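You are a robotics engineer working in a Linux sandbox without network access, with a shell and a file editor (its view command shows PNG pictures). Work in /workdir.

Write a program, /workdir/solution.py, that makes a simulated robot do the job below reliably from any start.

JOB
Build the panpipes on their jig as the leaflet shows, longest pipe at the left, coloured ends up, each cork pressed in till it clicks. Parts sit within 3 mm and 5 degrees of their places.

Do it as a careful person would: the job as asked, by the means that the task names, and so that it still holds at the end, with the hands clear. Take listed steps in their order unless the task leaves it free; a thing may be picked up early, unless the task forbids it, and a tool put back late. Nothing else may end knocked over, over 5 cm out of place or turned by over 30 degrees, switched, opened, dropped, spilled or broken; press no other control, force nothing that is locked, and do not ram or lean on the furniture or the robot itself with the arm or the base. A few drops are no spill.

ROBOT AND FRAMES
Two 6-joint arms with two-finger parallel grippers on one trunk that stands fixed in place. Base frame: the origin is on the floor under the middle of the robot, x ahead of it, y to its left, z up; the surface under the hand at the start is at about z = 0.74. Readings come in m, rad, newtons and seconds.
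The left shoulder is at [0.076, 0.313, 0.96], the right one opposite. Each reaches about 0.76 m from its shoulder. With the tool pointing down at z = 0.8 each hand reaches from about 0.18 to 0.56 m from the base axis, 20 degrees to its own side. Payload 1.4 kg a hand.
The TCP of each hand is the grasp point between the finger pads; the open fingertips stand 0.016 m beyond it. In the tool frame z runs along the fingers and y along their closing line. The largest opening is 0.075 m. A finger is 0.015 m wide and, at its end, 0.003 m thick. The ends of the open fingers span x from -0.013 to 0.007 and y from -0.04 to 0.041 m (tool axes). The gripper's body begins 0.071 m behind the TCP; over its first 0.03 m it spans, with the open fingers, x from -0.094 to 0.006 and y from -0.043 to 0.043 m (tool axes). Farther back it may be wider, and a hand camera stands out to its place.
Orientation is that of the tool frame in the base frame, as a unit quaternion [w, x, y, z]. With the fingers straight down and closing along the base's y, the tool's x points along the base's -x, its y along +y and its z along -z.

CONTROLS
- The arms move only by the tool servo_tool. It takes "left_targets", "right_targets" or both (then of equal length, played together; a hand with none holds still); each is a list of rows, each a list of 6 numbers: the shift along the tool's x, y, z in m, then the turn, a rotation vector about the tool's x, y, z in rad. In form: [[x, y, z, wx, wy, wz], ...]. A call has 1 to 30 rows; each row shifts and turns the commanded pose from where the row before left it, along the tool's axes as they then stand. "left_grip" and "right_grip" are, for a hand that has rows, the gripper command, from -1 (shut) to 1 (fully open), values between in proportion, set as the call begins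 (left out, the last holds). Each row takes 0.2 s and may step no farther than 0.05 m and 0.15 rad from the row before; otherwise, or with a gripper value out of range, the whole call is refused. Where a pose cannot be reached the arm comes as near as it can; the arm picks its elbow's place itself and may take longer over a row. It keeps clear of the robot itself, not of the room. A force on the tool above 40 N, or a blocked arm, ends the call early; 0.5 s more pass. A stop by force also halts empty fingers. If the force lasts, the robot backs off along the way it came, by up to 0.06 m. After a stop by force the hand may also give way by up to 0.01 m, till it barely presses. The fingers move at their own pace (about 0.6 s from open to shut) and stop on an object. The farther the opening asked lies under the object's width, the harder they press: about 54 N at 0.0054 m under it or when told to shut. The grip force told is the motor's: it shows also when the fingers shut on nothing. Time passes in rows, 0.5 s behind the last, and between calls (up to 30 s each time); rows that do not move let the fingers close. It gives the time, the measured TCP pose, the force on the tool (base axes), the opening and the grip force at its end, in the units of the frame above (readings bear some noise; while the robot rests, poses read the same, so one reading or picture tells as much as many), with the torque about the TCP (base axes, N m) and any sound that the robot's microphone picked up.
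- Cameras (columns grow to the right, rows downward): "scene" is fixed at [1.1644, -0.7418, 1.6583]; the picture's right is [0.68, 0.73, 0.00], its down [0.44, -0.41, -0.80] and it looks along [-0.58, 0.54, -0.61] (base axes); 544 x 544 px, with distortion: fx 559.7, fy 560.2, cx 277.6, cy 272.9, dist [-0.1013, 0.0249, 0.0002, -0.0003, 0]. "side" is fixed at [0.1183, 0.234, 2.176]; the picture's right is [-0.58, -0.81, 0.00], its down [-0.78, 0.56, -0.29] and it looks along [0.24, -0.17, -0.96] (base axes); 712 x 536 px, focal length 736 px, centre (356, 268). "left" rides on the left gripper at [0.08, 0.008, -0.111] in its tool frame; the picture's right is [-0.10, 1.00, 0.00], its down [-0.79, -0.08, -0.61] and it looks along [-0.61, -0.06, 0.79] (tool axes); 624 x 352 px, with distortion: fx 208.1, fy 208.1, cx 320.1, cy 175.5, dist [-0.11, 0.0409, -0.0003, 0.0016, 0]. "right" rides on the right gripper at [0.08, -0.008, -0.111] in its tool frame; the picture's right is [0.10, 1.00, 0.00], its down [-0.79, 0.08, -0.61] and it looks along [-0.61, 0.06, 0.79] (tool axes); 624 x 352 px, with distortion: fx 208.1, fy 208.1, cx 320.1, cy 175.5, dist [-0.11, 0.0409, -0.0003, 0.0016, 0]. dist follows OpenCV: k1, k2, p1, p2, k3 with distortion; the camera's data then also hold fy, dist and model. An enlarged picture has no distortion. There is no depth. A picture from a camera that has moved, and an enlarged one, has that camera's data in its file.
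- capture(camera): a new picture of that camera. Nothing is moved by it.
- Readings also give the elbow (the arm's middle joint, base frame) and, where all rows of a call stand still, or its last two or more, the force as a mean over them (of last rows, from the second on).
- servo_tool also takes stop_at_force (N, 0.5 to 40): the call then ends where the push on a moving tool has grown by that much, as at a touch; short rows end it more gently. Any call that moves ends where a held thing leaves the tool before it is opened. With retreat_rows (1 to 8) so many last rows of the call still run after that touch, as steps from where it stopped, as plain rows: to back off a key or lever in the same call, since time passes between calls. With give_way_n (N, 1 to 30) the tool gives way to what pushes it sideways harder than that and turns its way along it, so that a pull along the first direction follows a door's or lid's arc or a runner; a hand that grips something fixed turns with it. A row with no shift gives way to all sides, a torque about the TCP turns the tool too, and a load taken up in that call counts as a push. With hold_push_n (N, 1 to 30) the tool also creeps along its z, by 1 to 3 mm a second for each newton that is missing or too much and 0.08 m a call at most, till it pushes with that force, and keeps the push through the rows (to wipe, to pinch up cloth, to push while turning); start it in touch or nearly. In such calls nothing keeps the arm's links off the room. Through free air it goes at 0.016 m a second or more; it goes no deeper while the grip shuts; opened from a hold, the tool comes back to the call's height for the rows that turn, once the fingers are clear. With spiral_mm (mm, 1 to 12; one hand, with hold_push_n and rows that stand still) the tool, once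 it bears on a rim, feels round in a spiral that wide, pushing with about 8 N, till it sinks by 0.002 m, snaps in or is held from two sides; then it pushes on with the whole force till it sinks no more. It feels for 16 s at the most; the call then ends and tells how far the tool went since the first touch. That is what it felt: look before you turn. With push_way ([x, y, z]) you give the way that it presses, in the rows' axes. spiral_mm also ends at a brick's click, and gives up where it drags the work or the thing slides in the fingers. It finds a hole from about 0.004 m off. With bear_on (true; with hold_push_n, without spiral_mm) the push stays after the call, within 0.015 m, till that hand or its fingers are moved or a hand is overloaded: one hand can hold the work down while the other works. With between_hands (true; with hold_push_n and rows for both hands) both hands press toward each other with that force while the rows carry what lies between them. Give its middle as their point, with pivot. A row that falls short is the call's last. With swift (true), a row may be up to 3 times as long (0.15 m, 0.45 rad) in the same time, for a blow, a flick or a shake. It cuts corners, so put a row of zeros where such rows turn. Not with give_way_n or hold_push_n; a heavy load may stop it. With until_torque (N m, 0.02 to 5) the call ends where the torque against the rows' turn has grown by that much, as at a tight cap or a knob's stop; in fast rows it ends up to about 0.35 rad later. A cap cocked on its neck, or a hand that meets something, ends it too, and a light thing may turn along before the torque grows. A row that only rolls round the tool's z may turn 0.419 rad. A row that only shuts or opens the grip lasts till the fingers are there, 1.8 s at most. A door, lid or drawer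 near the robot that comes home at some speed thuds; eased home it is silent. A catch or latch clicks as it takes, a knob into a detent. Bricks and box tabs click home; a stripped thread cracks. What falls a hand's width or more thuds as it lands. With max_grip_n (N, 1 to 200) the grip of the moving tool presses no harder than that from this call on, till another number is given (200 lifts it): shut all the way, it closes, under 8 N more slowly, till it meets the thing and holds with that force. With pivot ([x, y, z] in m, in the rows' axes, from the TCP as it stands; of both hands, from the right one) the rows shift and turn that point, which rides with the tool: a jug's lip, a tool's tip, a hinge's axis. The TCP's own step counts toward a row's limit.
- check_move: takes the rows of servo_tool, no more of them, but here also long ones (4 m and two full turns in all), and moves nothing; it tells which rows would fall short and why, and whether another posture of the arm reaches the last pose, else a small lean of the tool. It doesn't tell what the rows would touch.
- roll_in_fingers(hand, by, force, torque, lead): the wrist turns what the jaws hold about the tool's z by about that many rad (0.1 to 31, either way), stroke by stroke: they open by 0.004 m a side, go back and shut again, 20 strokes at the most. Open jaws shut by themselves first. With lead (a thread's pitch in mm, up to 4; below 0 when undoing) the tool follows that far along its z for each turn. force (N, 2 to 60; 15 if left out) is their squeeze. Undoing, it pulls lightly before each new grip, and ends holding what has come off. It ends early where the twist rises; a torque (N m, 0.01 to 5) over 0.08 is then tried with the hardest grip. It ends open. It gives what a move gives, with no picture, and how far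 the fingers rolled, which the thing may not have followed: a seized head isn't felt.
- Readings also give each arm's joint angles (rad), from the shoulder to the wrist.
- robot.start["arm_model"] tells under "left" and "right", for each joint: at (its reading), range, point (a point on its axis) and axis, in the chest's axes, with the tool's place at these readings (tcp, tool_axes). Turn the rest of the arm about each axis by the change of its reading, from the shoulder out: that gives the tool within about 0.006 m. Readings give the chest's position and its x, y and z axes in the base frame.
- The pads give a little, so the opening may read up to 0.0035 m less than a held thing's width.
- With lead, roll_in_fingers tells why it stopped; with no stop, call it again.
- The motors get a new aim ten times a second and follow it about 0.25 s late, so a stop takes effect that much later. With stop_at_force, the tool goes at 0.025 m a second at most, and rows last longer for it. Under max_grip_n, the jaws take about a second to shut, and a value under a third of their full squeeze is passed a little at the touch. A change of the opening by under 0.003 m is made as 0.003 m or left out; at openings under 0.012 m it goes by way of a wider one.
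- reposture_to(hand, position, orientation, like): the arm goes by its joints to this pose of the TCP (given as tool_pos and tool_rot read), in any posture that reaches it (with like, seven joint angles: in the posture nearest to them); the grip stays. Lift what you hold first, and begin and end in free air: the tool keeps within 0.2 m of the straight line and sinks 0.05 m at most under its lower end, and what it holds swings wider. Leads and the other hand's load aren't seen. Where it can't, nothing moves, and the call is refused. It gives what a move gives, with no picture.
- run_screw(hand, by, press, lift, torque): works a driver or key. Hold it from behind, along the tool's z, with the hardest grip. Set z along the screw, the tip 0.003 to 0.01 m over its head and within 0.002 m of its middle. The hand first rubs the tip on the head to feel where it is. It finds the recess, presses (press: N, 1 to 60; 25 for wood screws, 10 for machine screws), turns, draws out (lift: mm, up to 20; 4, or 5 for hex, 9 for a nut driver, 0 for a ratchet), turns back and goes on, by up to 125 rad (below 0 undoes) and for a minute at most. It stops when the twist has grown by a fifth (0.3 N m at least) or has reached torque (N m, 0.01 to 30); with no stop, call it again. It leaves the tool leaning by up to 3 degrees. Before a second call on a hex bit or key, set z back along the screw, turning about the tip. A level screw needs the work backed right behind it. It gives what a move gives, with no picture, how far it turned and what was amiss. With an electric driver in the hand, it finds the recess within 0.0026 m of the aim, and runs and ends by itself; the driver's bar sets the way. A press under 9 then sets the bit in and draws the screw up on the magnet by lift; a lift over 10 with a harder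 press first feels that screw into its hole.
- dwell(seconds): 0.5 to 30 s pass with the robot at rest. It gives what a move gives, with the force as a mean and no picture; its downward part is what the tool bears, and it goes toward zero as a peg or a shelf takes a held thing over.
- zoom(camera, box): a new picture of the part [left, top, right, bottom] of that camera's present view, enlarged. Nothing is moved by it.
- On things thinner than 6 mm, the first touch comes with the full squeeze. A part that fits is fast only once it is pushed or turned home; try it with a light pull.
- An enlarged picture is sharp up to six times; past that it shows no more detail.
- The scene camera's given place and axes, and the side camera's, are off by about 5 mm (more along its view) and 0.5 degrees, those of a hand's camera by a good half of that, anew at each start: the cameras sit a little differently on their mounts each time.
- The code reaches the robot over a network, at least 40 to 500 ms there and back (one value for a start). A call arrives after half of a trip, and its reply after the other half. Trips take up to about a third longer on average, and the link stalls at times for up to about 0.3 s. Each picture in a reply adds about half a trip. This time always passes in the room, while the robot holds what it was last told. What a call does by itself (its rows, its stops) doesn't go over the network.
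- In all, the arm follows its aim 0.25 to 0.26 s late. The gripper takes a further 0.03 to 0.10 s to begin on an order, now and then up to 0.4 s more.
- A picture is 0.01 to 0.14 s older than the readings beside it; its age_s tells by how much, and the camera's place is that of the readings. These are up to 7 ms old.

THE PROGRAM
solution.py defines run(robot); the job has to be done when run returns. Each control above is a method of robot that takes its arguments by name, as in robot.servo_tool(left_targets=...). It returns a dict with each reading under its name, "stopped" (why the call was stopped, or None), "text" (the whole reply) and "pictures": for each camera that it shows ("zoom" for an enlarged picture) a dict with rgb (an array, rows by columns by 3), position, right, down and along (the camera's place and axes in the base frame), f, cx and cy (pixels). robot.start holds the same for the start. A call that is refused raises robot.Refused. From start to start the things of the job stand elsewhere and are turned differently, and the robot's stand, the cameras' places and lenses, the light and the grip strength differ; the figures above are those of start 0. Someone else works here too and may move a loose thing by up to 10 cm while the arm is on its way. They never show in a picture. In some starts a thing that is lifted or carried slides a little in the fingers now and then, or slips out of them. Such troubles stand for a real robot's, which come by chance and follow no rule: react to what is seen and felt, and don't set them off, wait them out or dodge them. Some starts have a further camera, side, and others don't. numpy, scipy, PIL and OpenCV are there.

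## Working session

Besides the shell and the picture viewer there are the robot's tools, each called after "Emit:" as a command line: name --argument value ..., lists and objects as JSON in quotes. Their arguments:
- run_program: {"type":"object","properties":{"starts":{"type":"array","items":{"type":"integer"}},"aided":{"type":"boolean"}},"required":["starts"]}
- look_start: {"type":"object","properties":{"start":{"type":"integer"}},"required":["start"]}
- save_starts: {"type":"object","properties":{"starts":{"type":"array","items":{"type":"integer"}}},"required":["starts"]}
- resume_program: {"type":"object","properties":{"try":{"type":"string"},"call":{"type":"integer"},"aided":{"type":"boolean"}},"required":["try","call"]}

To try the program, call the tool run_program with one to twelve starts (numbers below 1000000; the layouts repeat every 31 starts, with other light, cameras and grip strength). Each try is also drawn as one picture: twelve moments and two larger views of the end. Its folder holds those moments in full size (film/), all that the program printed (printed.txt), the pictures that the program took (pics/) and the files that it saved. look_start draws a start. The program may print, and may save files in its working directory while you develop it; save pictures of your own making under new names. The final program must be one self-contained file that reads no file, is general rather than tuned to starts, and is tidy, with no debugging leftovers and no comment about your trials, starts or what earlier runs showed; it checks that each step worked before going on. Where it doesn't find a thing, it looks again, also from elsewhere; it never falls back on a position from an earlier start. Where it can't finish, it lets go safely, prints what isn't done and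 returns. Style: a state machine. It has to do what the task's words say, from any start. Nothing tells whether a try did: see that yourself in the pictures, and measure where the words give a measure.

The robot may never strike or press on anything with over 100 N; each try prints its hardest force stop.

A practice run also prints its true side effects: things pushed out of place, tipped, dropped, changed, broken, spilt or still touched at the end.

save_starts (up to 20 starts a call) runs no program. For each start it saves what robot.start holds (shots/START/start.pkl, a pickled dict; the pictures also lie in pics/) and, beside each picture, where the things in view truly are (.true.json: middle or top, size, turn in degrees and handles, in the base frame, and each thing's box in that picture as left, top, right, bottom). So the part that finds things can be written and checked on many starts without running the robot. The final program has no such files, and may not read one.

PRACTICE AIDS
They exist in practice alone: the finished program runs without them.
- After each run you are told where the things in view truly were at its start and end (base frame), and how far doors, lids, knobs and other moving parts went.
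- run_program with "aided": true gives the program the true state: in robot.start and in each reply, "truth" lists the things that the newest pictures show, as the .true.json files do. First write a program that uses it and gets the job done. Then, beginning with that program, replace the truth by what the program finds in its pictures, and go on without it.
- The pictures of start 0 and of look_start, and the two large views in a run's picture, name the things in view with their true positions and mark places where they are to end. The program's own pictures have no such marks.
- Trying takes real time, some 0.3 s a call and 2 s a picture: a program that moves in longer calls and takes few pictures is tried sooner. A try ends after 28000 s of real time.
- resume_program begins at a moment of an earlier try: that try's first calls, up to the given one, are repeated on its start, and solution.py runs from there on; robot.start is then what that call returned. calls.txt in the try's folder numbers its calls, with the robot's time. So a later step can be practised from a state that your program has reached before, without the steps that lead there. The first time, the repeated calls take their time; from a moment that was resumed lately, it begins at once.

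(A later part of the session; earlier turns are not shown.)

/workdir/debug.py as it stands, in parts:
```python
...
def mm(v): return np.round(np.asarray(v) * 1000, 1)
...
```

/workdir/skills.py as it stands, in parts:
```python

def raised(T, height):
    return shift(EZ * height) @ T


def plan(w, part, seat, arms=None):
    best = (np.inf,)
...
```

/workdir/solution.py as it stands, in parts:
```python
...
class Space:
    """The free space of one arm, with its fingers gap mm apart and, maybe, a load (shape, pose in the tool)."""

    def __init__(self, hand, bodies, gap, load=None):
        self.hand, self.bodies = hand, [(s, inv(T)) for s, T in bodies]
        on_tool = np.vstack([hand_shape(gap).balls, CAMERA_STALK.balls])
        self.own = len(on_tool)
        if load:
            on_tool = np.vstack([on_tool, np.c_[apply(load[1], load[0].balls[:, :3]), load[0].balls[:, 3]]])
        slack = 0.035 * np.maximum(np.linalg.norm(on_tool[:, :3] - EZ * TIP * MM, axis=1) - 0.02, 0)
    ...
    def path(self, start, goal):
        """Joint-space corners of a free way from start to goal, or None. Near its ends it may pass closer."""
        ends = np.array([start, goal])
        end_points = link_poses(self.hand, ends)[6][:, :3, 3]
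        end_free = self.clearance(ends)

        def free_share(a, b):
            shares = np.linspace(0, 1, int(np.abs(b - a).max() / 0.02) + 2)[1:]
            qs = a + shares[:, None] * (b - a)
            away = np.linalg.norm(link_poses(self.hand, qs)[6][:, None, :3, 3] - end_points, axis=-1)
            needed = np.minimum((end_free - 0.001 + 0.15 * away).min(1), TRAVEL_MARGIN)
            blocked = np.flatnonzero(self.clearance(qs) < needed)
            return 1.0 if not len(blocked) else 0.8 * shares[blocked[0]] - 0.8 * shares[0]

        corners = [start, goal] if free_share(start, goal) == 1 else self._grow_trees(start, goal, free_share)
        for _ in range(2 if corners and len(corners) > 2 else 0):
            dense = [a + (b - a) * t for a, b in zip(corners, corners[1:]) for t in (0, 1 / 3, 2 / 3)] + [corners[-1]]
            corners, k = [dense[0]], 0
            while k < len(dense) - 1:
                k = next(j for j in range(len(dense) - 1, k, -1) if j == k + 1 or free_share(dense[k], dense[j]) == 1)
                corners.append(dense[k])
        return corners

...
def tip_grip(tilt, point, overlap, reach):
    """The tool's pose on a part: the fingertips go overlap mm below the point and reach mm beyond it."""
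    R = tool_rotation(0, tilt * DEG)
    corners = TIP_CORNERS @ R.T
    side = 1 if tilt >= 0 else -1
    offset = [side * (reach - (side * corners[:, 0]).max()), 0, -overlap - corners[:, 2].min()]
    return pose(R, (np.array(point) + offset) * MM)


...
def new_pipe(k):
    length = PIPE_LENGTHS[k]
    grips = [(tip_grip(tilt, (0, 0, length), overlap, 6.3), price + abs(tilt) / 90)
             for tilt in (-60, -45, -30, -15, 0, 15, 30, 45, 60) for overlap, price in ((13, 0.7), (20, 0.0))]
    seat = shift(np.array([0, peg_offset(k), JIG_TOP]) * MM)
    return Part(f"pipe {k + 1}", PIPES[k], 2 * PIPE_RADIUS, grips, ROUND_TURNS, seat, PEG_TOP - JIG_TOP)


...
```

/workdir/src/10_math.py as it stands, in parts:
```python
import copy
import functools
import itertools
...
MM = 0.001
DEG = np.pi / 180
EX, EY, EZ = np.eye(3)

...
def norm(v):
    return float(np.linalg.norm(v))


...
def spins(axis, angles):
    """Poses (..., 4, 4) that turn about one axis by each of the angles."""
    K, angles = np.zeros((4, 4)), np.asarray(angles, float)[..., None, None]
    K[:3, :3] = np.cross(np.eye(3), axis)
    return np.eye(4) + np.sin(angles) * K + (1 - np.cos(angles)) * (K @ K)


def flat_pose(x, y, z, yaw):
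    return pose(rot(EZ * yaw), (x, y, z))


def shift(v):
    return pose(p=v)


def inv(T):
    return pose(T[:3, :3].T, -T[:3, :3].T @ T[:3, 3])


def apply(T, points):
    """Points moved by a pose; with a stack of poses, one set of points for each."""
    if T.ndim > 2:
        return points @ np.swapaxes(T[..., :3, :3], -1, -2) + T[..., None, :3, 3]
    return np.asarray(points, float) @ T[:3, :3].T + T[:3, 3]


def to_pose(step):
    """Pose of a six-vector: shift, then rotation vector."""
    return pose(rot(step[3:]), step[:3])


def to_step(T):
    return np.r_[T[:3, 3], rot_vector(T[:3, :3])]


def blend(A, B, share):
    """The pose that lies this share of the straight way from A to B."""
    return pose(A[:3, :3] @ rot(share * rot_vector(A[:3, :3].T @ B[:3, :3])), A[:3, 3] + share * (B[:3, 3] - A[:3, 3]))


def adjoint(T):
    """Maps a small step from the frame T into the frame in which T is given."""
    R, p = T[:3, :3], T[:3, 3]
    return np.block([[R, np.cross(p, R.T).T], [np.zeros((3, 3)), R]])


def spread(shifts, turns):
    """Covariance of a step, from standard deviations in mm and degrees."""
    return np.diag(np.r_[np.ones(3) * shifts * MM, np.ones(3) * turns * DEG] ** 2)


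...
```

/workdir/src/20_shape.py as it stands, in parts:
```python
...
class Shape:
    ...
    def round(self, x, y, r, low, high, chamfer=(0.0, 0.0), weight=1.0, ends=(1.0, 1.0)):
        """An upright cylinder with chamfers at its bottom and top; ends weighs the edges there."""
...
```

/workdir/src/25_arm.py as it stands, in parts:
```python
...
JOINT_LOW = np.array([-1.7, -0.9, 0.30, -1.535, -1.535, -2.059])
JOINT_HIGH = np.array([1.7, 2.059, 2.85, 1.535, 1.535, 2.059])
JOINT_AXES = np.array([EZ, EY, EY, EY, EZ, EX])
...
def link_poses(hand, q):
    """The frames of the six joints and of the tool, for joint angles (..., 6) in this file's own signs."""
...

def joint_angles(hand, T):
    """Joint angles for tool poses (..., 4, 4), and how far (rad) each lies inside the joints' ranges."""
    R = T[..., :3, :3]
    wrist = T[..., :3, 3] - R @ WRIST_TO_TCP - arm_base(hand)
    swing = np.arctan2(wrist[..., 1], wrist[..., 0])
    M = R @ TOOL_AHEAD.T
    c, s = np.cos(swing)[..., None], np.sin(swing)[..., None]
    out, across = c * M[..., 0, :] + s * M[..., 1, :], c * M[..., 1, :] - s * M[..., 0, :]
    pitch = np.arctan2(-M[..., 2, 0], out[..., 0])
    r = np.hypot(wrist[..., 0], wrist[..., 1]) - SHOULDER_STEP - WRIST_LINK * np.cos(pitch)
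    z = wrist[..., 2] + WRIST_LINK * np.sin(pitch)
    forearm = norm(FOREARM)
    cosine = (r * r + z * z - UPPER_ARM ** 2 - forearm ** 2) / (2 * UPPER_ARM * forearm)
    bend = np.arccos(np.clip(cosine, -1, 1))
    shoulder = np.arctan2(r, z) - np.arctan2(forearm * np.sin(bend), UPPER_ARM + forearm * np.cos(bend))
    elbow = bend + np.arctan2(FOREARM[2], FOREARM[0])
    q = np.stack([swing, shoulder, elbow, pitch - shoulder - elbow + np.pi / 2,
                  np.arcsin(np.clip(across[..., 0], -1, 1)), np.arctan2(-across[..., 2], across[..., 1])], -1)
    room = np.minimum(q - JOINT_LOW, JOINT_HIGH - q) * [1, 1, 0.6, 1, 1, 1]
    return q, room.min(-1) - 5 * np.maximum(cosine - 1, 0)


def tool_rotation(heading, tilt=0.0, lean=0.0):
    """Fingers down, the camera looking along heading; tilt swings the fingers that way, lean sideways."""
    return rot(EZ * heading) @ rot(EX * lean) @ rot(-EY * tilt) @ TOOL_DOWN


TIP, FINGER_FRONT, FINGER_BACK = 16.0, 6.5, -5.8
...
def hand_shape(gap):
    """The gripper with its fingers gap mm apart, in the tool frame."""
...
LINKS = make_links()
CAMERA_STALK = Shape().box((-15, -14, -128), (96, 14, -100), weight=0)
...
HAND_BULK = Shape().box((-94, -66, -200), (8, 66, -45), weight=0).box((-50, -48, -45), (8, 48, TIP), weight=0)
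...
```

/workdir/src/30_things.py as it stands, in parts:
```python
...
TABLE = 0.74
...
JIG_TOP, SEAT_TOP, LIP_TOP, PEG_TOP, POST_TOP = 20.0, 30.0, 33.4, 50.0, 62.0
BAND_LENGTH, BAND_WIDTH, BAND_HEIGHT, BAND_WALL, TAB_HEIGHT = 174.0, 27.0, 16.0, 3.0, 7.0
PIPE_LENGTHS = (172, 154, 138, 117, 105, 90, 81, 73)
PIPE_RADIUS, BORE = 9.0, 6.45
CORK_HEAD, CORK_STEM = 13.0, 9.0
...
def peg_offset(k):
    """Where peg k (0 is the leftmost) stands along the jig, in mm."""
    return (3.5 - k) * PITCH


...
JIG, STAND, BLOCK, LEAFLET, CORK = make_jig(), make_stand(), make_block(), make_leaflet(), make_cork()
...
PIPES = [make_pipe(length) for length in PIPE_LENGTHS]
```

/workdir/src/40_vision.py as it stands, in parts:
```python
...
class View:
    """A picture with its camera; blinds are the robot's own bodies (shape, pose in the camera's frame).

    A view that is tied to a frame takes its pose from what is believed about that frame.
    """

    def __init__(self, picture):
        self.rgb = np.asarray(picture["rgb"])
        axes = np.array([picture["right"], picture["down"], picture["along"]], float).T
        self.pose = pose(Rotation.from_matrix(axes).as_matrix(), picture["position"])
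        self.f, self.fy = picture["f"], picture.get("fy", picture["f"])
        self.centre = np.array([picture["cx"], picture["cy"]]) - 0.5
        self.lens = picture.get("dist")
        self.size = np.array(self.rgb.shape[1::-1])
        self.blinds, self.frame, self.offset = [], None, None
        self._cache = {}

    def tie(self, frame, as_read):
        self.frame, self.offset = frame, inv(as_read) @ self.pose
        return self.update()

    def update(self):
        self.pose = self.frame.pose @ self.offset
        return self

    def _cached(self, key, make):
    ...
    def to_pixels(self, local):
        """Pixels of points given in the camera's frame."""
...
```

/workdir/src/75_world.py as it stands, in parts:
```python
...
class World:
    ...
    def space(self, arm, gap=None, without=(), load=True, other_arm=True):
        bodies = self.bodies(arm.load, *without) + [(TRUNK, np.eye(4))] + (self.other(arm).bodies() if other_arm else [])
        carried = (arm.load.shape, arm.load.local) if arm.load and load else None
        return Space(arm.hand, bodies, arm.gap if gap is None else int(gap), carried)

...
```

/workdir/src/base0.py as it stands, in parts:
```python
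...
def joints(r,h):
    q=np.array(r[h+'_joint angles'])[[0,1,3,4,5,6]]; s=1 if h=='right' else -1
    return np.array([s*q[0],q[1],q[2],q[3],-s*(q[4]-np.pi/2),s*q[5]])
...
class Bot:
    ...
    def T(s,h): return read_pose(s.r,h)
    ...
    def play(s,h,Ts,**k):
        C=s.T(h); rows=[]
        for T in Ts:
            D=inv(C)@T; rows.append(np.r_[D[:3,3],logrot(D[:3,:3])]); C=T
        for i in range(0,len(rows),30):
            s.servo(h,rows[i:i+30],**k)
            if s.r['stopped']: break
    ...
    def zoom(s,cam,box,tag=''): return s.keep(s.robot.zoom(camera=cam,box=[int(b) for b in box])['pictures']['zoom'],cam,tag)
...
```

```bash
cd /workdir && export OMP_NUM_THREADS=1 && mkdir -p old && cp -r src old/src_v1 && mv src/base0.py old/ && python3 - <<'E'
import re
def sub(f,a,b,n=1):
    s=open(f).read(); assert a in s,(f,a); open(f,'w').write(s.replace(a,b,n))
sub('src/10_math.py','import copy\n','import collections\nimport copy\n')
sub('src/10_math.py','def inv(T):','def raised(T, height):\n    return shift(EZ * height) @ T\n\n\ndef inv(T):')
sub('src/25_arm.py','def joint_angles(hand, T):\n    """Joint angles for tool poses (..., 4, 4), and how far (rad) each lies inside the joints\' ranges."""',
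 'def joint_angles(hand, T, bias=0.0):\n    """Joint angles for tool poses (..., 4, 4), and how far (rad) each lies inside the joints\' ranges, moved by bias."""')
sub('src/25_arm.py','room = np.minimum(q - JOINT_LOW, JOINT_HIGH - q) * [1, 1, 0.6, 1, 1, 1]','room = np.minimum(q - bias - JOINT_LOW, JOINT_HIGH + bias - q) * [1, 1, 0.6, 1, 1, 1]')
sub('src/25_arm.py','def tool_rotation(','''def point_slopes(frames, point):
    """How a point (..., 3) that rides on the tool moves with each joint: (..., 6, 3)."""
    return np.stack([np.cross(F[..., :3, :3] @ axis, point - F[..., :3, 3]) for F, axis in zip(frames, JOINT_AXES)], -2)


def tool_rotation(''')
# views ride rigidly on their camera
sub('src/40_vision.py','''        self.blinds, self.frame, self.offset = [], None, None
        self._cache = {}

    def tie(self, frame, as_read):
        self.frame, self.offset = frame, inv(as_read) @ self.pose
        return self.update()

    def update(self):
        self.pose = self.frame.pose @ self.offset
        return self
''','''        self.frame, self.blinds = frame, blinds
        self._cache = {}

    def update(self):
        self.pose = self.frame.pose
        return self
''')
sub('src/40_vision.py','def __init__(self, picture):','def __init__(self, picture, frame=None, blinds=()):')
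sub('src/40_vision.py','A view that is tied to a frame takes its pose from what is believed about that frame.','A view with a frame takes its pose from what is believed about that frame.')
E
cat > src/50_belief.py <<'E'


# ---------------------------------------------------------------- what is believed about the world

class Frame:
    """An estimated pose, given in its parent's frame."""

    def __init__(self, parent=None, local=None):
        self.parent, self.local, self.index = parent, local, None

    @property
    def pose(self):
        return self.parent.pose @ self.local if self.parent else self.local

    def slopes(self):
        return np.eye(6)

    def correct(self, change):
        self.local = self.local @ to_pose(change)


class Chain(Frame):
    """An arm's joints. Their true angles differ from the read ones by an offset and by sag under weight.

    The first joint bears no weight; in place of sag it has backlash.
    """

    DOUBT = np.diag(np.r_[1.0, 1.0, 1.0, 2.5, 2.5, 2.0, 0.1, 0.2, 0.3, 0.7, 0.7, 0.0] + 0.01) ** 2 * DEG ** 2
    BACKLASH, BACKLASH_DOUBT = 0.13 * DEG, np.diag(np.eye(12)[6] * 0.06 * DEG) ** 2
    MASSES = ((1, (0, 0, 0.13), 1.4), (2, (0.12, 0, 0.05), 1.0), (3, (0.07, 0, 0.04), 0.45),
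              (4, (0.03, 0, 0), 0.4), (5, (0.08, 0, 0), 0.75))

    def __init__(self, hand, T):
        super().__init__()
        self.hand, self.errors = hand, np.zeros(12)
        self.read_q = joint_angles(hand, T)[0]
        self.read(T)

    def loads(self, q):
        """The torque of the arm's weight on each joint."""
        frames = link_poses(self.hand, q)
        return np.array([sum(np.cross(apply(frames[i], at) - frames[j][:3, 3], -9.81 * mass * EZ)
                             for i, at, mass in self.MASSES if i >= j) @ (frames[j][:3, :3] @ JOINT_AXES[j])
                         for j in range(6)])

    def bias(self, q):
        return self.errors[:6] + self.errors[6:] * self.loads(q)

    def read(self, T, swings=()):
        """Take in a reading; swings are the angles that the first joint went through on the way."""
        q = joint_angles(self.hand, T)[0]
        for step in np.diff(np.r_[self.read_q[0], swings, q[0]]):
            self.errors[6] = np.clip(self.errors[6] - step, -self.BACKLASH, self.BACKLASH)
        self.read_q, self.levers = q, self.loads(q) + np.eye(6)[0]
        self.correct(np.zeros(12))

    def slopes(self):
        frames = link_poses(self.hand, self.q)
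        axes = np.array([adjoint(inv(frames[6]) @ F)[:, 3:] @ axis for F, axis in zip(frames, JOINT_AXES)]).T
        return np.hstack([axes, axes * self.levers])

    def correct(self, change):
        self.errors += change
        self.q = self.read_q + self.errors[:6] + self.errors[6:] * self.levers
        self.local = link_poses(self.hand, self.q)[6]


class Belief:
    """The joint uncertainty of all frames: a Kalman filter over their small errors."""

    def __init__(self):
        self.cov, self.frames = np.zeros((0, 0)), []

    def restart(self, frame, cov):
        """Give a frame this uncertainty, independent of all else."""
        if frame.index is None:
            frame.index = slice(len(self.cov), len(self.cov) + len(cov))
            self.cov = np.pad(self.cov, (0, len(cov)))
            self.frames.append(frame)
        self.loosen(frame, cov, keep=0.0)

    def loosen(self, frame, cov, keep=1.0):
        """Add to a frame's uncertainty, after scaling its present errors by keep."""
        self.cov[frame.index] *= np.reshape(keep, (-1, 1))
        self.cov[:, frame.index] *= keep
        self.cov[frame.index, frame.index] += cov

    def slopes(self, frame):
        result, carry = np.zeros((6, len(self.cov))), np.eye(6)
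        while frame:
            result[:, frame.index] += carry @ frame.slopes()
            carry, frame = carry @ adjoint(inv(frame.local)), frame.parent
        return result

    def relation(self, frame, other):
        """How one frame's pose, as seen from another, depends on the errors; and its covariance."""
        slopes = self.slopes(frame) - adjoint(inv(frame.pose) @ other.pose) @ self.slopes(other)
        return slopes, slopes @ self.cov @ slopes.T

    def absorb(self, slopes, before, step, after):
        """Take in that a relation has moved by step, and that its covariance has shrunk from before to after."""
        gain = self.cov @ slopes.T @ np.linalg.inv(before)
        change = gain @ step
        self.cov -= gain @ (before - after) @ gain.T
        self.cov = (self.cov + self.cov.T) / 2
        for frame in self.frames:
            if frame.local is not None:
                frame.correct(change[frame.index])


class Thing(Frame):
    """Something on the table, with the stances in which it can rest there. It is known while it has a local pose."""

    def __init__(self, name, shape, stances, step=0.005):
        super().__init__()
        self.name, self.shape, self.stances, self.step = name, shape, stances, step

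    @property
    def known(self):
        return self.local is not None and (not isinstance(self.parent, Thing) or self.parent.known)

    @property
    def middle(self):
        return apply(self.pose, (self.shape.low + self.shape.high) / 2)

    def corners(self):
        return apply(self.pose, self.shape.corners())
E
cat > src/60_planning.py <<'E'


# ---------------------------------------------------------------- clearance and paths

FAR = 0.03
TRAVEL_MARGIN, CLUTTER_HEIGHT = 0.014, 0.018


class Space:
    """The free space of one arm, with its fingers gap mm apart and, maybe, a load (shape, pose in the tool)."""

    def __init__(self, hand, bias, bodies, gap, load=None):
        self.hand, self.bias = hand, bias
        self.bodies = [(shape, inv(T), apply(T, shape.corners())) for shape, T in bodies]
        on_tool = np.vstack([hand_shape(gap).balls, CAMERA_STALK.balls])
        own = len(on_tool)
        if load:
            on_tool = np.vstack([on_tool, np.c_[apply(load[1], load[0].balls[:, :3]), load[0].balls[:, 3]]])
        slack = 0.035 * np.maximum(np.linalg.norm(on_tool[:, :3] - EZ * TIP * MM, axis=1) - 0.02, 0)
        slack[own:] *= 0.3
        self.groups = [(6, on_tool[:, :3])] + [(j, s.balls[:, :3]) for j, s in LINKS.items() if j > 1]
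        self.radii = np.concatenate([on_tool[:, 3] + slack] + [s.balls[:, 3] + 0.008 for j, s in LINKS.items() if j > 1])

    def clearance(self, qs, floor=TABLE):
        """For each row of joint angles: the least distance from the floor and the bodies, up to FAR."""
        if len(qs) > 1000:
            return np.concatenate([self.clearance(rows, floor) for rows in np.array_split(qs, len(qs) // 500)])
        frames = link_poses(self.hand, qs)
        centres = np.concatenate([apply(frames[j], points) for j, points in self.groups], 1)
        gaps = centres[..., 2] - floor - self.radii
        x, y, z = np.moveaxis(centres, -1, 0).astype(np.float32)
        reach = np.float32(self.radii + FAR)
        for shape, back, corners in self.bodies:
            low, high = np.float32(corners.min(0)), np.float32(corners.max(0))
            rows, balls = np.nonzero((z < high[2] + reach) & (x > low[0] - reach) & (x < high[0] + reach)
                                     & (y > low[1] - reach) & (y < high[1] + reach))
            if len(rows):
                distance = shape.distance(apply(back, centres[rows, balls])) - self.radii[balls]
                gaps[rows, balls] = np.minimum(gaps[rows, balls], distance)
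        return np.minimum(gaps.min(1), FAR)

    def cost(self, poses, rises, wanted=0.004, least=0.0008):
        """How awkward each tool pose (..., 4, 4) is, with the way straight up from it; infinite where it can't be done."""
        lifted = np.repeat(poses.reshape(1, -1, 4, 4), len(rises), 0)
        lifted[..., 2, 3] += np.array(rises)[:, None]
        qs, room = joint_angles(self.hand, lifted, self.bias)
        room = room.min(0)
        cost = np.where((room > 2.5 * DEG) & (lifted[0, :, 2, 2] < 0.2), 3 * np.maximum(1 - room / (14 * DEG), 0) ** 2, np.inf)
        cost += 4 * np.maximum(np.abs(qs[0, :, 4]) - 55 * DEG, 0)
        free = np.full(len(cost), FAR)
        for level in qs:
            index = np.flatnonzero(np.isfinite(cost) & (free > least))
            if len(index):
                free[index] = np.minimum(free[index], self.clearance(level[index]))
        return np.where(free > least, cost + 4 * np.maximum(1 - free / wanted, 0) ** 2, np.inf).reshape(poses.shape[:-2])

    def path(self, start, goal):
        """Joint-space corners of a free way from start to goal, or None. Near its ends it may pass closer."""
        ends, floor = np.array([start, goal]), TABLE + CLUTTER_HEIGHT
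        end_points = link_poses(self.hand, ends)[6][:, :3, 3]
        end_free = self.clearance(ends, floor)

        def free_share(a, b):
            shares = np.linspace(0, 1, int(np.abs(b - a).max() / 0.02) + 2)[1:]
            qs = a + shares[:, None] * (b - a)
            away = np.linalg.norm(link_poses(self.hand, qs)[6][:, None, :3, 3] - end_points, axis=-1)
            needed = np.minimum((end_free - 0.001 + 0.15 * away).min(1), TRAVEL_MARGIN)
            blocked = np.flatnonzero(self.clearance(qs, floor) < needed)
            return 1.0 if not len(blocked) else 0.8 * shares[blocked[0]] - 0.8 * shares[0]

        corners = [start, goal] if free_share(start, goal) == 1 else self._grow_trees(start, goal, free_share)
        for _ in range(2 if corners and len(corners) > 2 else 0):
            dense = [a + (b - a) * t for a, b in zip(corners, corners[1:]) for t in (0, 1 / 3, 2 / 3)] + [corners[-1]]
            corners, k = [dense[0]], 0
            while k < len(dense) - 1:
                k = next(j for j in range(len(dense) - 1, k, -1) if j == k + 1 or free_share(dense[k], dense[j]) == 1)
                corners.append(dense[k])
        return corners

    def _grow_trees(self, start, goal, free_share):
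        trees = [[[start]], [[goal]]]
        low = np.minimum(JOINT_LOW + self.bias + 0.05, np.minimum(start, goal))
        high = np.maximum(JOINT_HIGH + self.bias - 0.05, np.maximum(start, goal))

        def grow(tree, target):
            branch = min(tree, key=lambda b: norm((b[-1] - target) * [1, 1, 0.8, 0.5, 0.4, 0.3]))
            share = free_share(branch[-1], target)
            if share > 0:
                tree.append(branch + [branch[-1] + share * (target - branch[-1])])
            return share

        for turn in range(800):
            mine, other = trees[turn % 2], trees[1 - turn % 2]
            upward = np.array([0, -0.5, 0.15, 0, 0, 0]) * RANDOM.random()
            target = start + (goal - start) * RANDOM.uniform(-0.1, 1.1, 6) + upward + RANDOM.normal(size=6) * (0.1 + turn / 800)
            if grow(mine, np.clip(target, low, high)) > 0 and grow(other, mine[-1][-1]) == 1:
                return trees[0][-1] + trees[1][-1][-2::-1]
        return None


# ---------------------------------------------------------------- parts, their grips and their berths

TIP_CORNERS = np.array([[FINGER_FRONT, 0, TIP], [FINGER_BACK, 0, TIP]])
ROUND_TURNS = spins(EZ, np.arange(36) * 10 * DEG)
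QUARTER = spins(EZ, np.pi / 2)
ON_SIDE = raised(spins(EY, -np.pi / 2), PIPE_RADIUS * MM)


def flat_stances(yaws, rest=np.eye(4)):
    return [flat_pose(0, 0, TABLE, yaw * DEG) @ rest for yaw in yaws]


def tip_grip(tilt, point, overlap, reach):
    """The tool's pose on a part: the fingertips go overlap mm below the point and reach mm beyond it."""
    R = tool_rotation(0, tilt * DEG)
    corners = TIP_CORNERS @ R.T
    side = 1 if tilt >= 0 else -1
    offset = [side * (reach - (side * corners[:, 0]).max()), 0, -overlap - corners[:, 2].min()]
    return pose(R, (np.array(point) + offset) * MM)


class Grips:
    """Grips of one width (mm): tool poses in the part's frame, each with a price for being less than ideal."""

    def __init__(self, width, grips):
        self.width = width
        self.poses, self.prices = (np.array(column) for column in zip(*grips))


class Part(Thing):
    """A thing to be built in. Its turns leave it alike; only the first kind of its grips is fit for building it in."""

    def __init__(self, name, shape, stances, step, turns, grips):
        super().__init__(name, shape, stances, step)
        self.turns, self.grips = turns, grips
        self.berth, self.last_seen, self.clicked = None, None, False

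    @property
    def placed(self):
        return self.berth is not None and self.berth.final


def new_band(name, shape):
    across = [(QUARTER @ tip_grip(tilt, (along, 0, 0), 5, 6), abs(along) / 80 + abs(tilt - 10) / 80)
              for along in (-73, -62, -45, -22, 0, 22, 45, 62, 73) for tilt in (-45, -30, -15, 0, 15, 25, 35, 45, 55, 65)]
    end_wall = [(shift((0, e * (BAND_LENGTH - BAND_WALL) / 2 * MM, 0)) @ tip_grip(tilt, (0, 0, 0), -1.2, reach), 3.0)
                for e in (-1, 1) for tilt, reach in ((20, 6.5), (35, 7.5), (45, 8.0), (55, 8.2))]
    return Part(name, shape, flat_stances(range(0, 180, 4), raised(np.eye(4), BAND_HEIGHT / 2 * MM)), 0.005,
                spins(EZ, [0, np.pi]), [Grips(BAND_WIDTH, across), Grips(BAND_WALL, end_wall)])


def new_pipe(k):
    length = PIPE_LENGTHS[k]
    grips = [(tip_grip(tilt, (0, 0, length), overlap, 6.3), price + abs(tilt) / 90)
             for tilt in (-75, -60, -45, -30, -15, 0, 15, 30, 37, 45, 52, 60, 75) for overlap, price in ((13, 0.7), (20, 0.0))]
    stances = flat_stances(range(0, 360, 5), ON_SIDE @ raised(np.eye(4), -length / 2 * MM))
    return Part(f"pipe {k + 1}", PIPES[k], stances, 0.005, ROUND_TURNS, [Grips(2 * PIPE_RADIUS, grips)])


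def new_cork():
    head = [(tip_grip(tilt, (0, 0, CORK_HEAD), 11.5 - max(-tilt - 45, 0) / 10, 6.0), abs(tilt) / 90)
            for tilt in (-70, -60, -50, -45, -30, -15, 0, 15, 30, 45, 55, 65, 75, 90)]
    middle = raised(spins(EY, np.pi / 2), (CORK_HEAD - CORK_STEM) / 2 * MM)
    ends = [(middle @ QUARTER @ spins(EZ, turn) @ tip_grip(tilt, (0, 0, 0), 6, 6), 1.0)
            for turn in (0, np.pi) for tilt in (-30, -15, 0, 15, 30, 45, 60)]
    return Part("cork", CORK, flat_stances(range(0, 360, 20), ON_SIDE), 0.003, ROUND_TURNS,
                [Grips(2 * PIPE_RADIUS, head), Grips(CORK_HEAD + CORK_STEM, ends)])


Gate = collections.namedtuple("Gate", "height marks offset")


def gate(height, marks, offset=0):
    """A narrow place on the way down to a seat: there the marks have to be in line, offset along y (all in mm)."""
    return Gate(height * MM, np.array(marks) * MM, EY * offset * MM)


class Berth:
    """A seat for a part, on a base or on the table. The part comes down onto it from entry mm above, through gates."""

    def __init__(self, base, seat, entry=0.0, gates=(), final=False):
        self.base, self.seat, self.entry, self.gates, self.final = base, seat, entry * MM, gates, final

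    @property
    def pose(self):
        return self.base.pose @ self.seat if self.base else self.seat

    @property
    def rises(self):
        return 0, self.entry / 2 + 0.005, self.entry + 0.025


def socket(base, place, depth, tip=0.0, final=False):
    """The berth of a round part that goes depth mm onto a peg or into a hole; its tip lies that far under its origin."""
    return Berth(base, shift(np.array(place) * MM), depth, [gate(depth, [(0, 0, -tip)])], final)


def band_pocket(jig):
    ends = [(0, e * BAND_LENGTH / 2, -BAND_HEIGHT / 2) for e in (-1, 1)]
    return Berth(jig, raised(np.eye(4), (SEAT_TOP + BAND_HEIGHT / 2) * MM), PEG_TOP - SEAT_TOP, [gate(LIP_TOP - SEAT_TOP, ends)], True)


def strap_posts(jig):
    heights = [JIG_TOP + length - POST_TOP for length in PIPE_LENGTHS]
    gates = [gate(height, [(0, peg_offset(k), -BAND_HEIGHT / 2)], 2.5 * (k == 0)) for k, height in enumerate(heights)]
    return Berth(jig, raised(np.eye(4), (POST_TOP + BAND_HEIGHT / 2) * MM), heights[0], gates, True)
E
sed -i 's/^EX, EY, EZ = np.eye(3)$/EX, EY, EZ = np.eye(3)\nRANDOM = np.random.default_rng(0)/' src/10_math.py
cat > src/70_control.py <<'E'


# ---------------------------------------------------------------- moving an arm

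class Mishap(Exception):
    """A step did not go as planned."""


def read_pose(reply, hand):
    w, x, y, z = reply[f"{hand}_tool_rot"]
    return pose(Rotation.from_quat([x, y, z, w]).as_matrix(), reply[f"{hand}_tool_pos"])


class Arm:
    """One arm. Poses given to it are true ones: it allows for its joints' errors and for their lag.

    Its frames: the chain of joints, their play, the tool (with the noise of one reading) and the camera.
    aim is the commanded pose, and lead tells for each joint how far the command has to be ahead of it.
    """

    PLAY, CREEP, NOISE, MOUNT = spread(0.7, 0.25), spread(0.08, 0.03), spread(0.17, 0.05), spread(3.0, 0.35)
    STIFFNESS = np.array([250.0, 300.0, 300.0, 20.0, 13.0, 13.0])
    STICTION = np.array([0, 0, 0, 0, 0.35, 0.35]) * DEG
    WIDEST, ROW_LIMITS = 75, (0.048, 0.145)

    def __init__(self, robot, hand, belief):
        self.robot, self.hand, self.belief = robot, hand, belief
        self.reply = robot.start
        self.read = self.aim = read_pose(robot.start, hand)
        self.lead = np.zeros(6)
        self.lens = View(robot.start["pictures"][hand])
        self.chain = Chain(hand, self.read)
        self.play = Frame(self.chain, np.eye(4))
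        self.tool = Frame(self.play, np.eye(4))
        self.camera = Frame(self.tool, inv(self.read) @ self.lens.pose)
        for frame, cov in ((self.chain, Chain.DOUBT), (self.play, self.PLAY), (self.tool, self.NOISE), (self.camera, self.MOUNT)):
            belief.restart(frame, cov)
        self.load, self.clicks = None, 0

    @property
    def pose(self):
        return self.tool.pose

    @property
    def gap(self):
        return int(round(self.reply[f"{self.hand}_finger_gap"] / MM))

    @property
    def force(self):
        return np.array(self.reply[f"{self.hand}_ft_force"], float)

    def bodies(self, fine=False):
        frames = link_poses(self.hand, self.chain.q)
        hand = hand_shape(self.gap) if fine else HAND_BULK
        return [(shape, frames[j]) for j, shape in LINKS.items()] + [(hand, self.pose), (CAMERA_STALK, self.pose)]

    def take_reading(self, reply, swings=()):
        self.reply, read, before = reply, read_pose(reply, self.hand), self.chain.read_q
        if np.array_equal(read, self.read):
            return
        self.read = read
        self.chain.read(read, swings)
        moved = np.abs(self.chain.read_q - before)
        keep, keep_backlash = np.exp(-norm(moved) / 0.6), 0.85 * np.exp(-moved[0] / (4 * Chain.BACKLASH))
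        self.belief.loosen(self.chain, (1 - keep_backlash ** 2) * Chain.BACKLASH_DOUBT, 1 - (1 - keep_backlash) * np.eye(12)[6])
        self.play.local, self.tool.local = to_pose(keep * to_step(self.play.local)), np.eye(4)
        self.belief.loosen(self.play, (1 - keep ** 2) * self.PLAY + self.CREEP, keep)
        self.belief.restart(self.tool, self.NOISE)

    def angles_for(self, T):
        return joint_angles(self.hand, T @ inv(self.play.local))[0]

    def servo(self, aims, opening=None, **how):
        """Command a series of poses in one call; the opening is in mm."""
        if opening is not None:
            how[f"{self.hand}_grip"] = float(np.clip(2 * opening / self.WIDEST - 1, -1, 1))
        rows = [to_step(inv(a) @ b).tolist() for a, b in zip([self.aim] + aims, aims)]
        reply = self.robot.servo_tool(**{f"{self.hand}_targets": rows}, **how)
        swings = joint_angles(self.hand, np.array(aims))[0][:, 0] - self.lead[0]
        self.take_reading(reply, swings[np.abs(swings - swings[-1]) > 3 * Chain.BACKLASH])
        self.aim = link_poses(self.hand, self.chain.read_q + self.lead)[6] if reply["stopped"] else aims[-1]
        self.clicks += "click" in reply["text"]
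        if reply["stopped"]:
            raise Mishap(f"the {self.hand} arm was stopped: {reply['stopped']}")

    def follow(self, qs, **how):
        """Go through rows of true joint angles, and come to rest."""
        motors = qs - np.array([self.chain.bias(q - self.chain.errors[:6]) for q in qs])
        swings = np.r_[[self.chain.q[0]] * 3, qs[:, 0]]
        motors[:, 0] += Chain.BACKLASH * np.clip((swings[3:] - swings[:-3]) / (0.1 * DEG), -1, 1)
        aims = [self.aim]
        for aim in link_poses(self.hand, motors + self.lead)[6]:
            last, step = aims[-1], to_step(inv(aims[-1]) @ aim)
            count = int(max(norm(step[:3]) / self.ROW_LIMITS[0], norm(step[3:]) / self.ROW_LIMITS[1])) + 1
            aims += [blend(last, aim, (k + 1) / count) for k in range(count)]
        aims = aims[1:] + aims[-1:] * 2
        for chunk in np.array_split(np.array(aims), (len(aims) + 29) // 30):
            self.servo(list(chunk), **how)

    def trim(self, gain):
        """In free air: note how far the joints stay behind their aim."""
        gains = gain * np.where(self.STICTION > 0, 0.6, 1)
        self.lead += gains * (joint_angles(self.hand, self.aim)[0] - self.chain.read_q - self.lead)

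    def line(self, T, stride=0.008, point=(0, 0, 0), **how):
        """Go straight to a pose, by at most stride in each row.

        A wrist joint that is nearly right would only stick and then jump: it stays, and the others bring the point home.
        """
        step = to_step(inv(self.pose) @ T)
        count = int(max(norm(step[:3]), 0.15 * norm(step[3:])) / stride) + 1
        qs = self.angles_for(np.array([blend(self.pose, T, (k + 1) / count) for k in range(count)]))
        change = np.where(np.abs(self.chain.q - qs[-1]) < self.STICTION, self.chain.q - qs[-1], 0)
        slopes = point_slopes(link_poses(self.hand, qs[-1]), apply(T, point))
        shifts = np.array([[1, 0, 0, 0, 0, 0], [0, 1, 0, -1, 0, 0], [0, 0, 1, -1, 0, 0]])
        change -= np.linalg.lstsq((shifts @ slopes).T, change @ slopes, rcond=0.05)[0] @ shifts
        self.follow(qs + np.outer(np.arange(1, count + 1) / count, change), **how)

    def glide(self, T, within=1.0, stride=0.008, points=((0, 0, 0),), tries=3, **how):
        """Go straight through free air, and correct till points of the tool are within so many mm of their goals."""
        for _ in range(tries):
            far = norm(T[:3, 3] - self.pose[:3, 3]) > 0.01
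            self.line(T, stride, np.mean(points, 0), **how)
            self.trim(0.6 if far else 0.35)
            if np.linalg.norm((apply(self.pose, points) - apply(T, points)) * (1, 1, 0.6), axis=1).max() < within * MM:
                break

    def travel(self, T, space, **how):
        """Go to a pose by a free way, slowly where it is narrow."""
        corners = space.path(self.chain.q, self.angles_for(T))
        if corners is None:
            raise Mishap(f"the {self.hand} arm finds no free way")
        qs = np.vstack([np.linspace(a, b, int(np.abs(b - a).max() / 0.008) + 2)[:-1] for a, b in zip(corners, corners[1:])]
                       + [corners[-1]])
        tool = link_poses(self.hand, qs)[6]
        marks = apply(tool, np.array([[0, 0, 0.05], [0, 0, -0.1], [0.08, 0, -0.1], [-0.09, 0, -0.1]]))
        turns = np.linalg.norm(np.diff(tool[:, :3, :3], axis=0), axis=(1, 2)) / np.sqrt(2)
        lengths = np.maximum(np.linalg.norm(np.diff(marks, axis=0), axis=-1).max(1), 0.33 * turns) + 1e-7
        along = np.cumsum(lengths)
        speeds = np.clip(1.3 * space.clearance(qs[1:]), 0.008, 0.036)
        speeds[[0, -1]] = 0.008
        speeds = np.sqrt((speeds ** 2 + 0.016 * np.abs(along[:, None] - along)).min(1))
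        times = np.r_[0, np.cumsum(lengths / speeds)]
        ticks = np.linspace(0, times[-1], int(times[-1]) + 2)[1:]
        self.follow(np.array([np.interp(ticks, times, column) for column in qs.T]).T, **how)
        self.trim(0.7)

    def bear_down(self, T, point, forces):
        """Hold a point of the tool over where the pose T has it and press down, harder and harder, till something clicks."""
        lead, clicks, start = self.lead, self.clicks, self.pose
        wound = np.zeros(6)
        try:
            for force in forces:
                sunk = min(apply(self.pose, point)[2] - apply(T, point)[2], 0)
                qs = self.angles_for(raised(T, sunk))
                slopes = point_slopes(link_poses(self.hand, qs), apply(T, point))
                self.lead = lead + wound - force * slopes[:, 2] / self.STIFFNESS
                self.follow(qs[None])
                if self.clicks > clicks or self.force[2] > forces[-1]:
                    break
                wound += 0.6 * (self.angles_for(raised(T, apply(self.pose, point)[2] - apply(T, point)[2])) - self.chain.q)
        finally:
            self.lead = lead
        self.follow(self.angles_for(T)[None])
        self.line(start)
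        return self.clicks > clicks

    def set_fingers(self, opening, **how):
        self.servo([self.aim], opening, **how)
        self.servo([self.aim] * 2)

    def fingertips(self):
        return apply(self.pose, np.array([(x, e * (self.gap / 2 + 3), z) for e in (-1, 1) for x, z in ((6, TIP), (-16, 2))]) * MM)

    def picture(self, points, margin=0.01):
        """A picture of the hand's camera, enlarged on the points."""
        local = apply(inv(self.camera.pose), points)
        pixels, size = self.lens.to_pixels(local), self.lens.size
        pad = margin * self.lens.f / max(np.median(local[:, 2]), 0.05)
        low, high = np.clip(pixels.min(0) - pad, 0, size), np.clip(pixels.max(0) + pad, 0, size)
        half = np.clip(((high - low) / size).max(), 1 / 6, 0.98) * size / 2
        middle = np.clip((low + high) / 2, half, size - half)
        reply = self.robot.zoom(camera=self.hand, box=[int(v) for v in np.r_[middle - half, middle + half]])
        self.take_reading(reply)
        return View(reply["pictures"]["zoom"], self.camera, [(hand_shape(self.gap), inv(self.camera.local))]).update()
E
tail -5 runs/014_start0/calls.txt | cut -c1-300; cat runs/014_start0/pics/$(ls runs/014_start0/pics | grep zoom.json | head -1); grep -h "TEXT" runs/01*/log.txt | sort | uniq | head -5
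```

```text
125 218.1 s servo_tool
126 219.5 s servo_tool
127 220.9 s servo_tool
128 222.4 s servo_tool
129 224.2 s servo_tool
{"position": [0.1531, 0.275, 1.1503], "right": [0.2957, 0.9545, 0.0381], "down": [0.4294, -0.1686, 0.8872], "along": [0.8533, -0.246, -0.4598], "f": 382.6, "cx": 423.4, "cy": 346.7, "age_s": 0.044}
```

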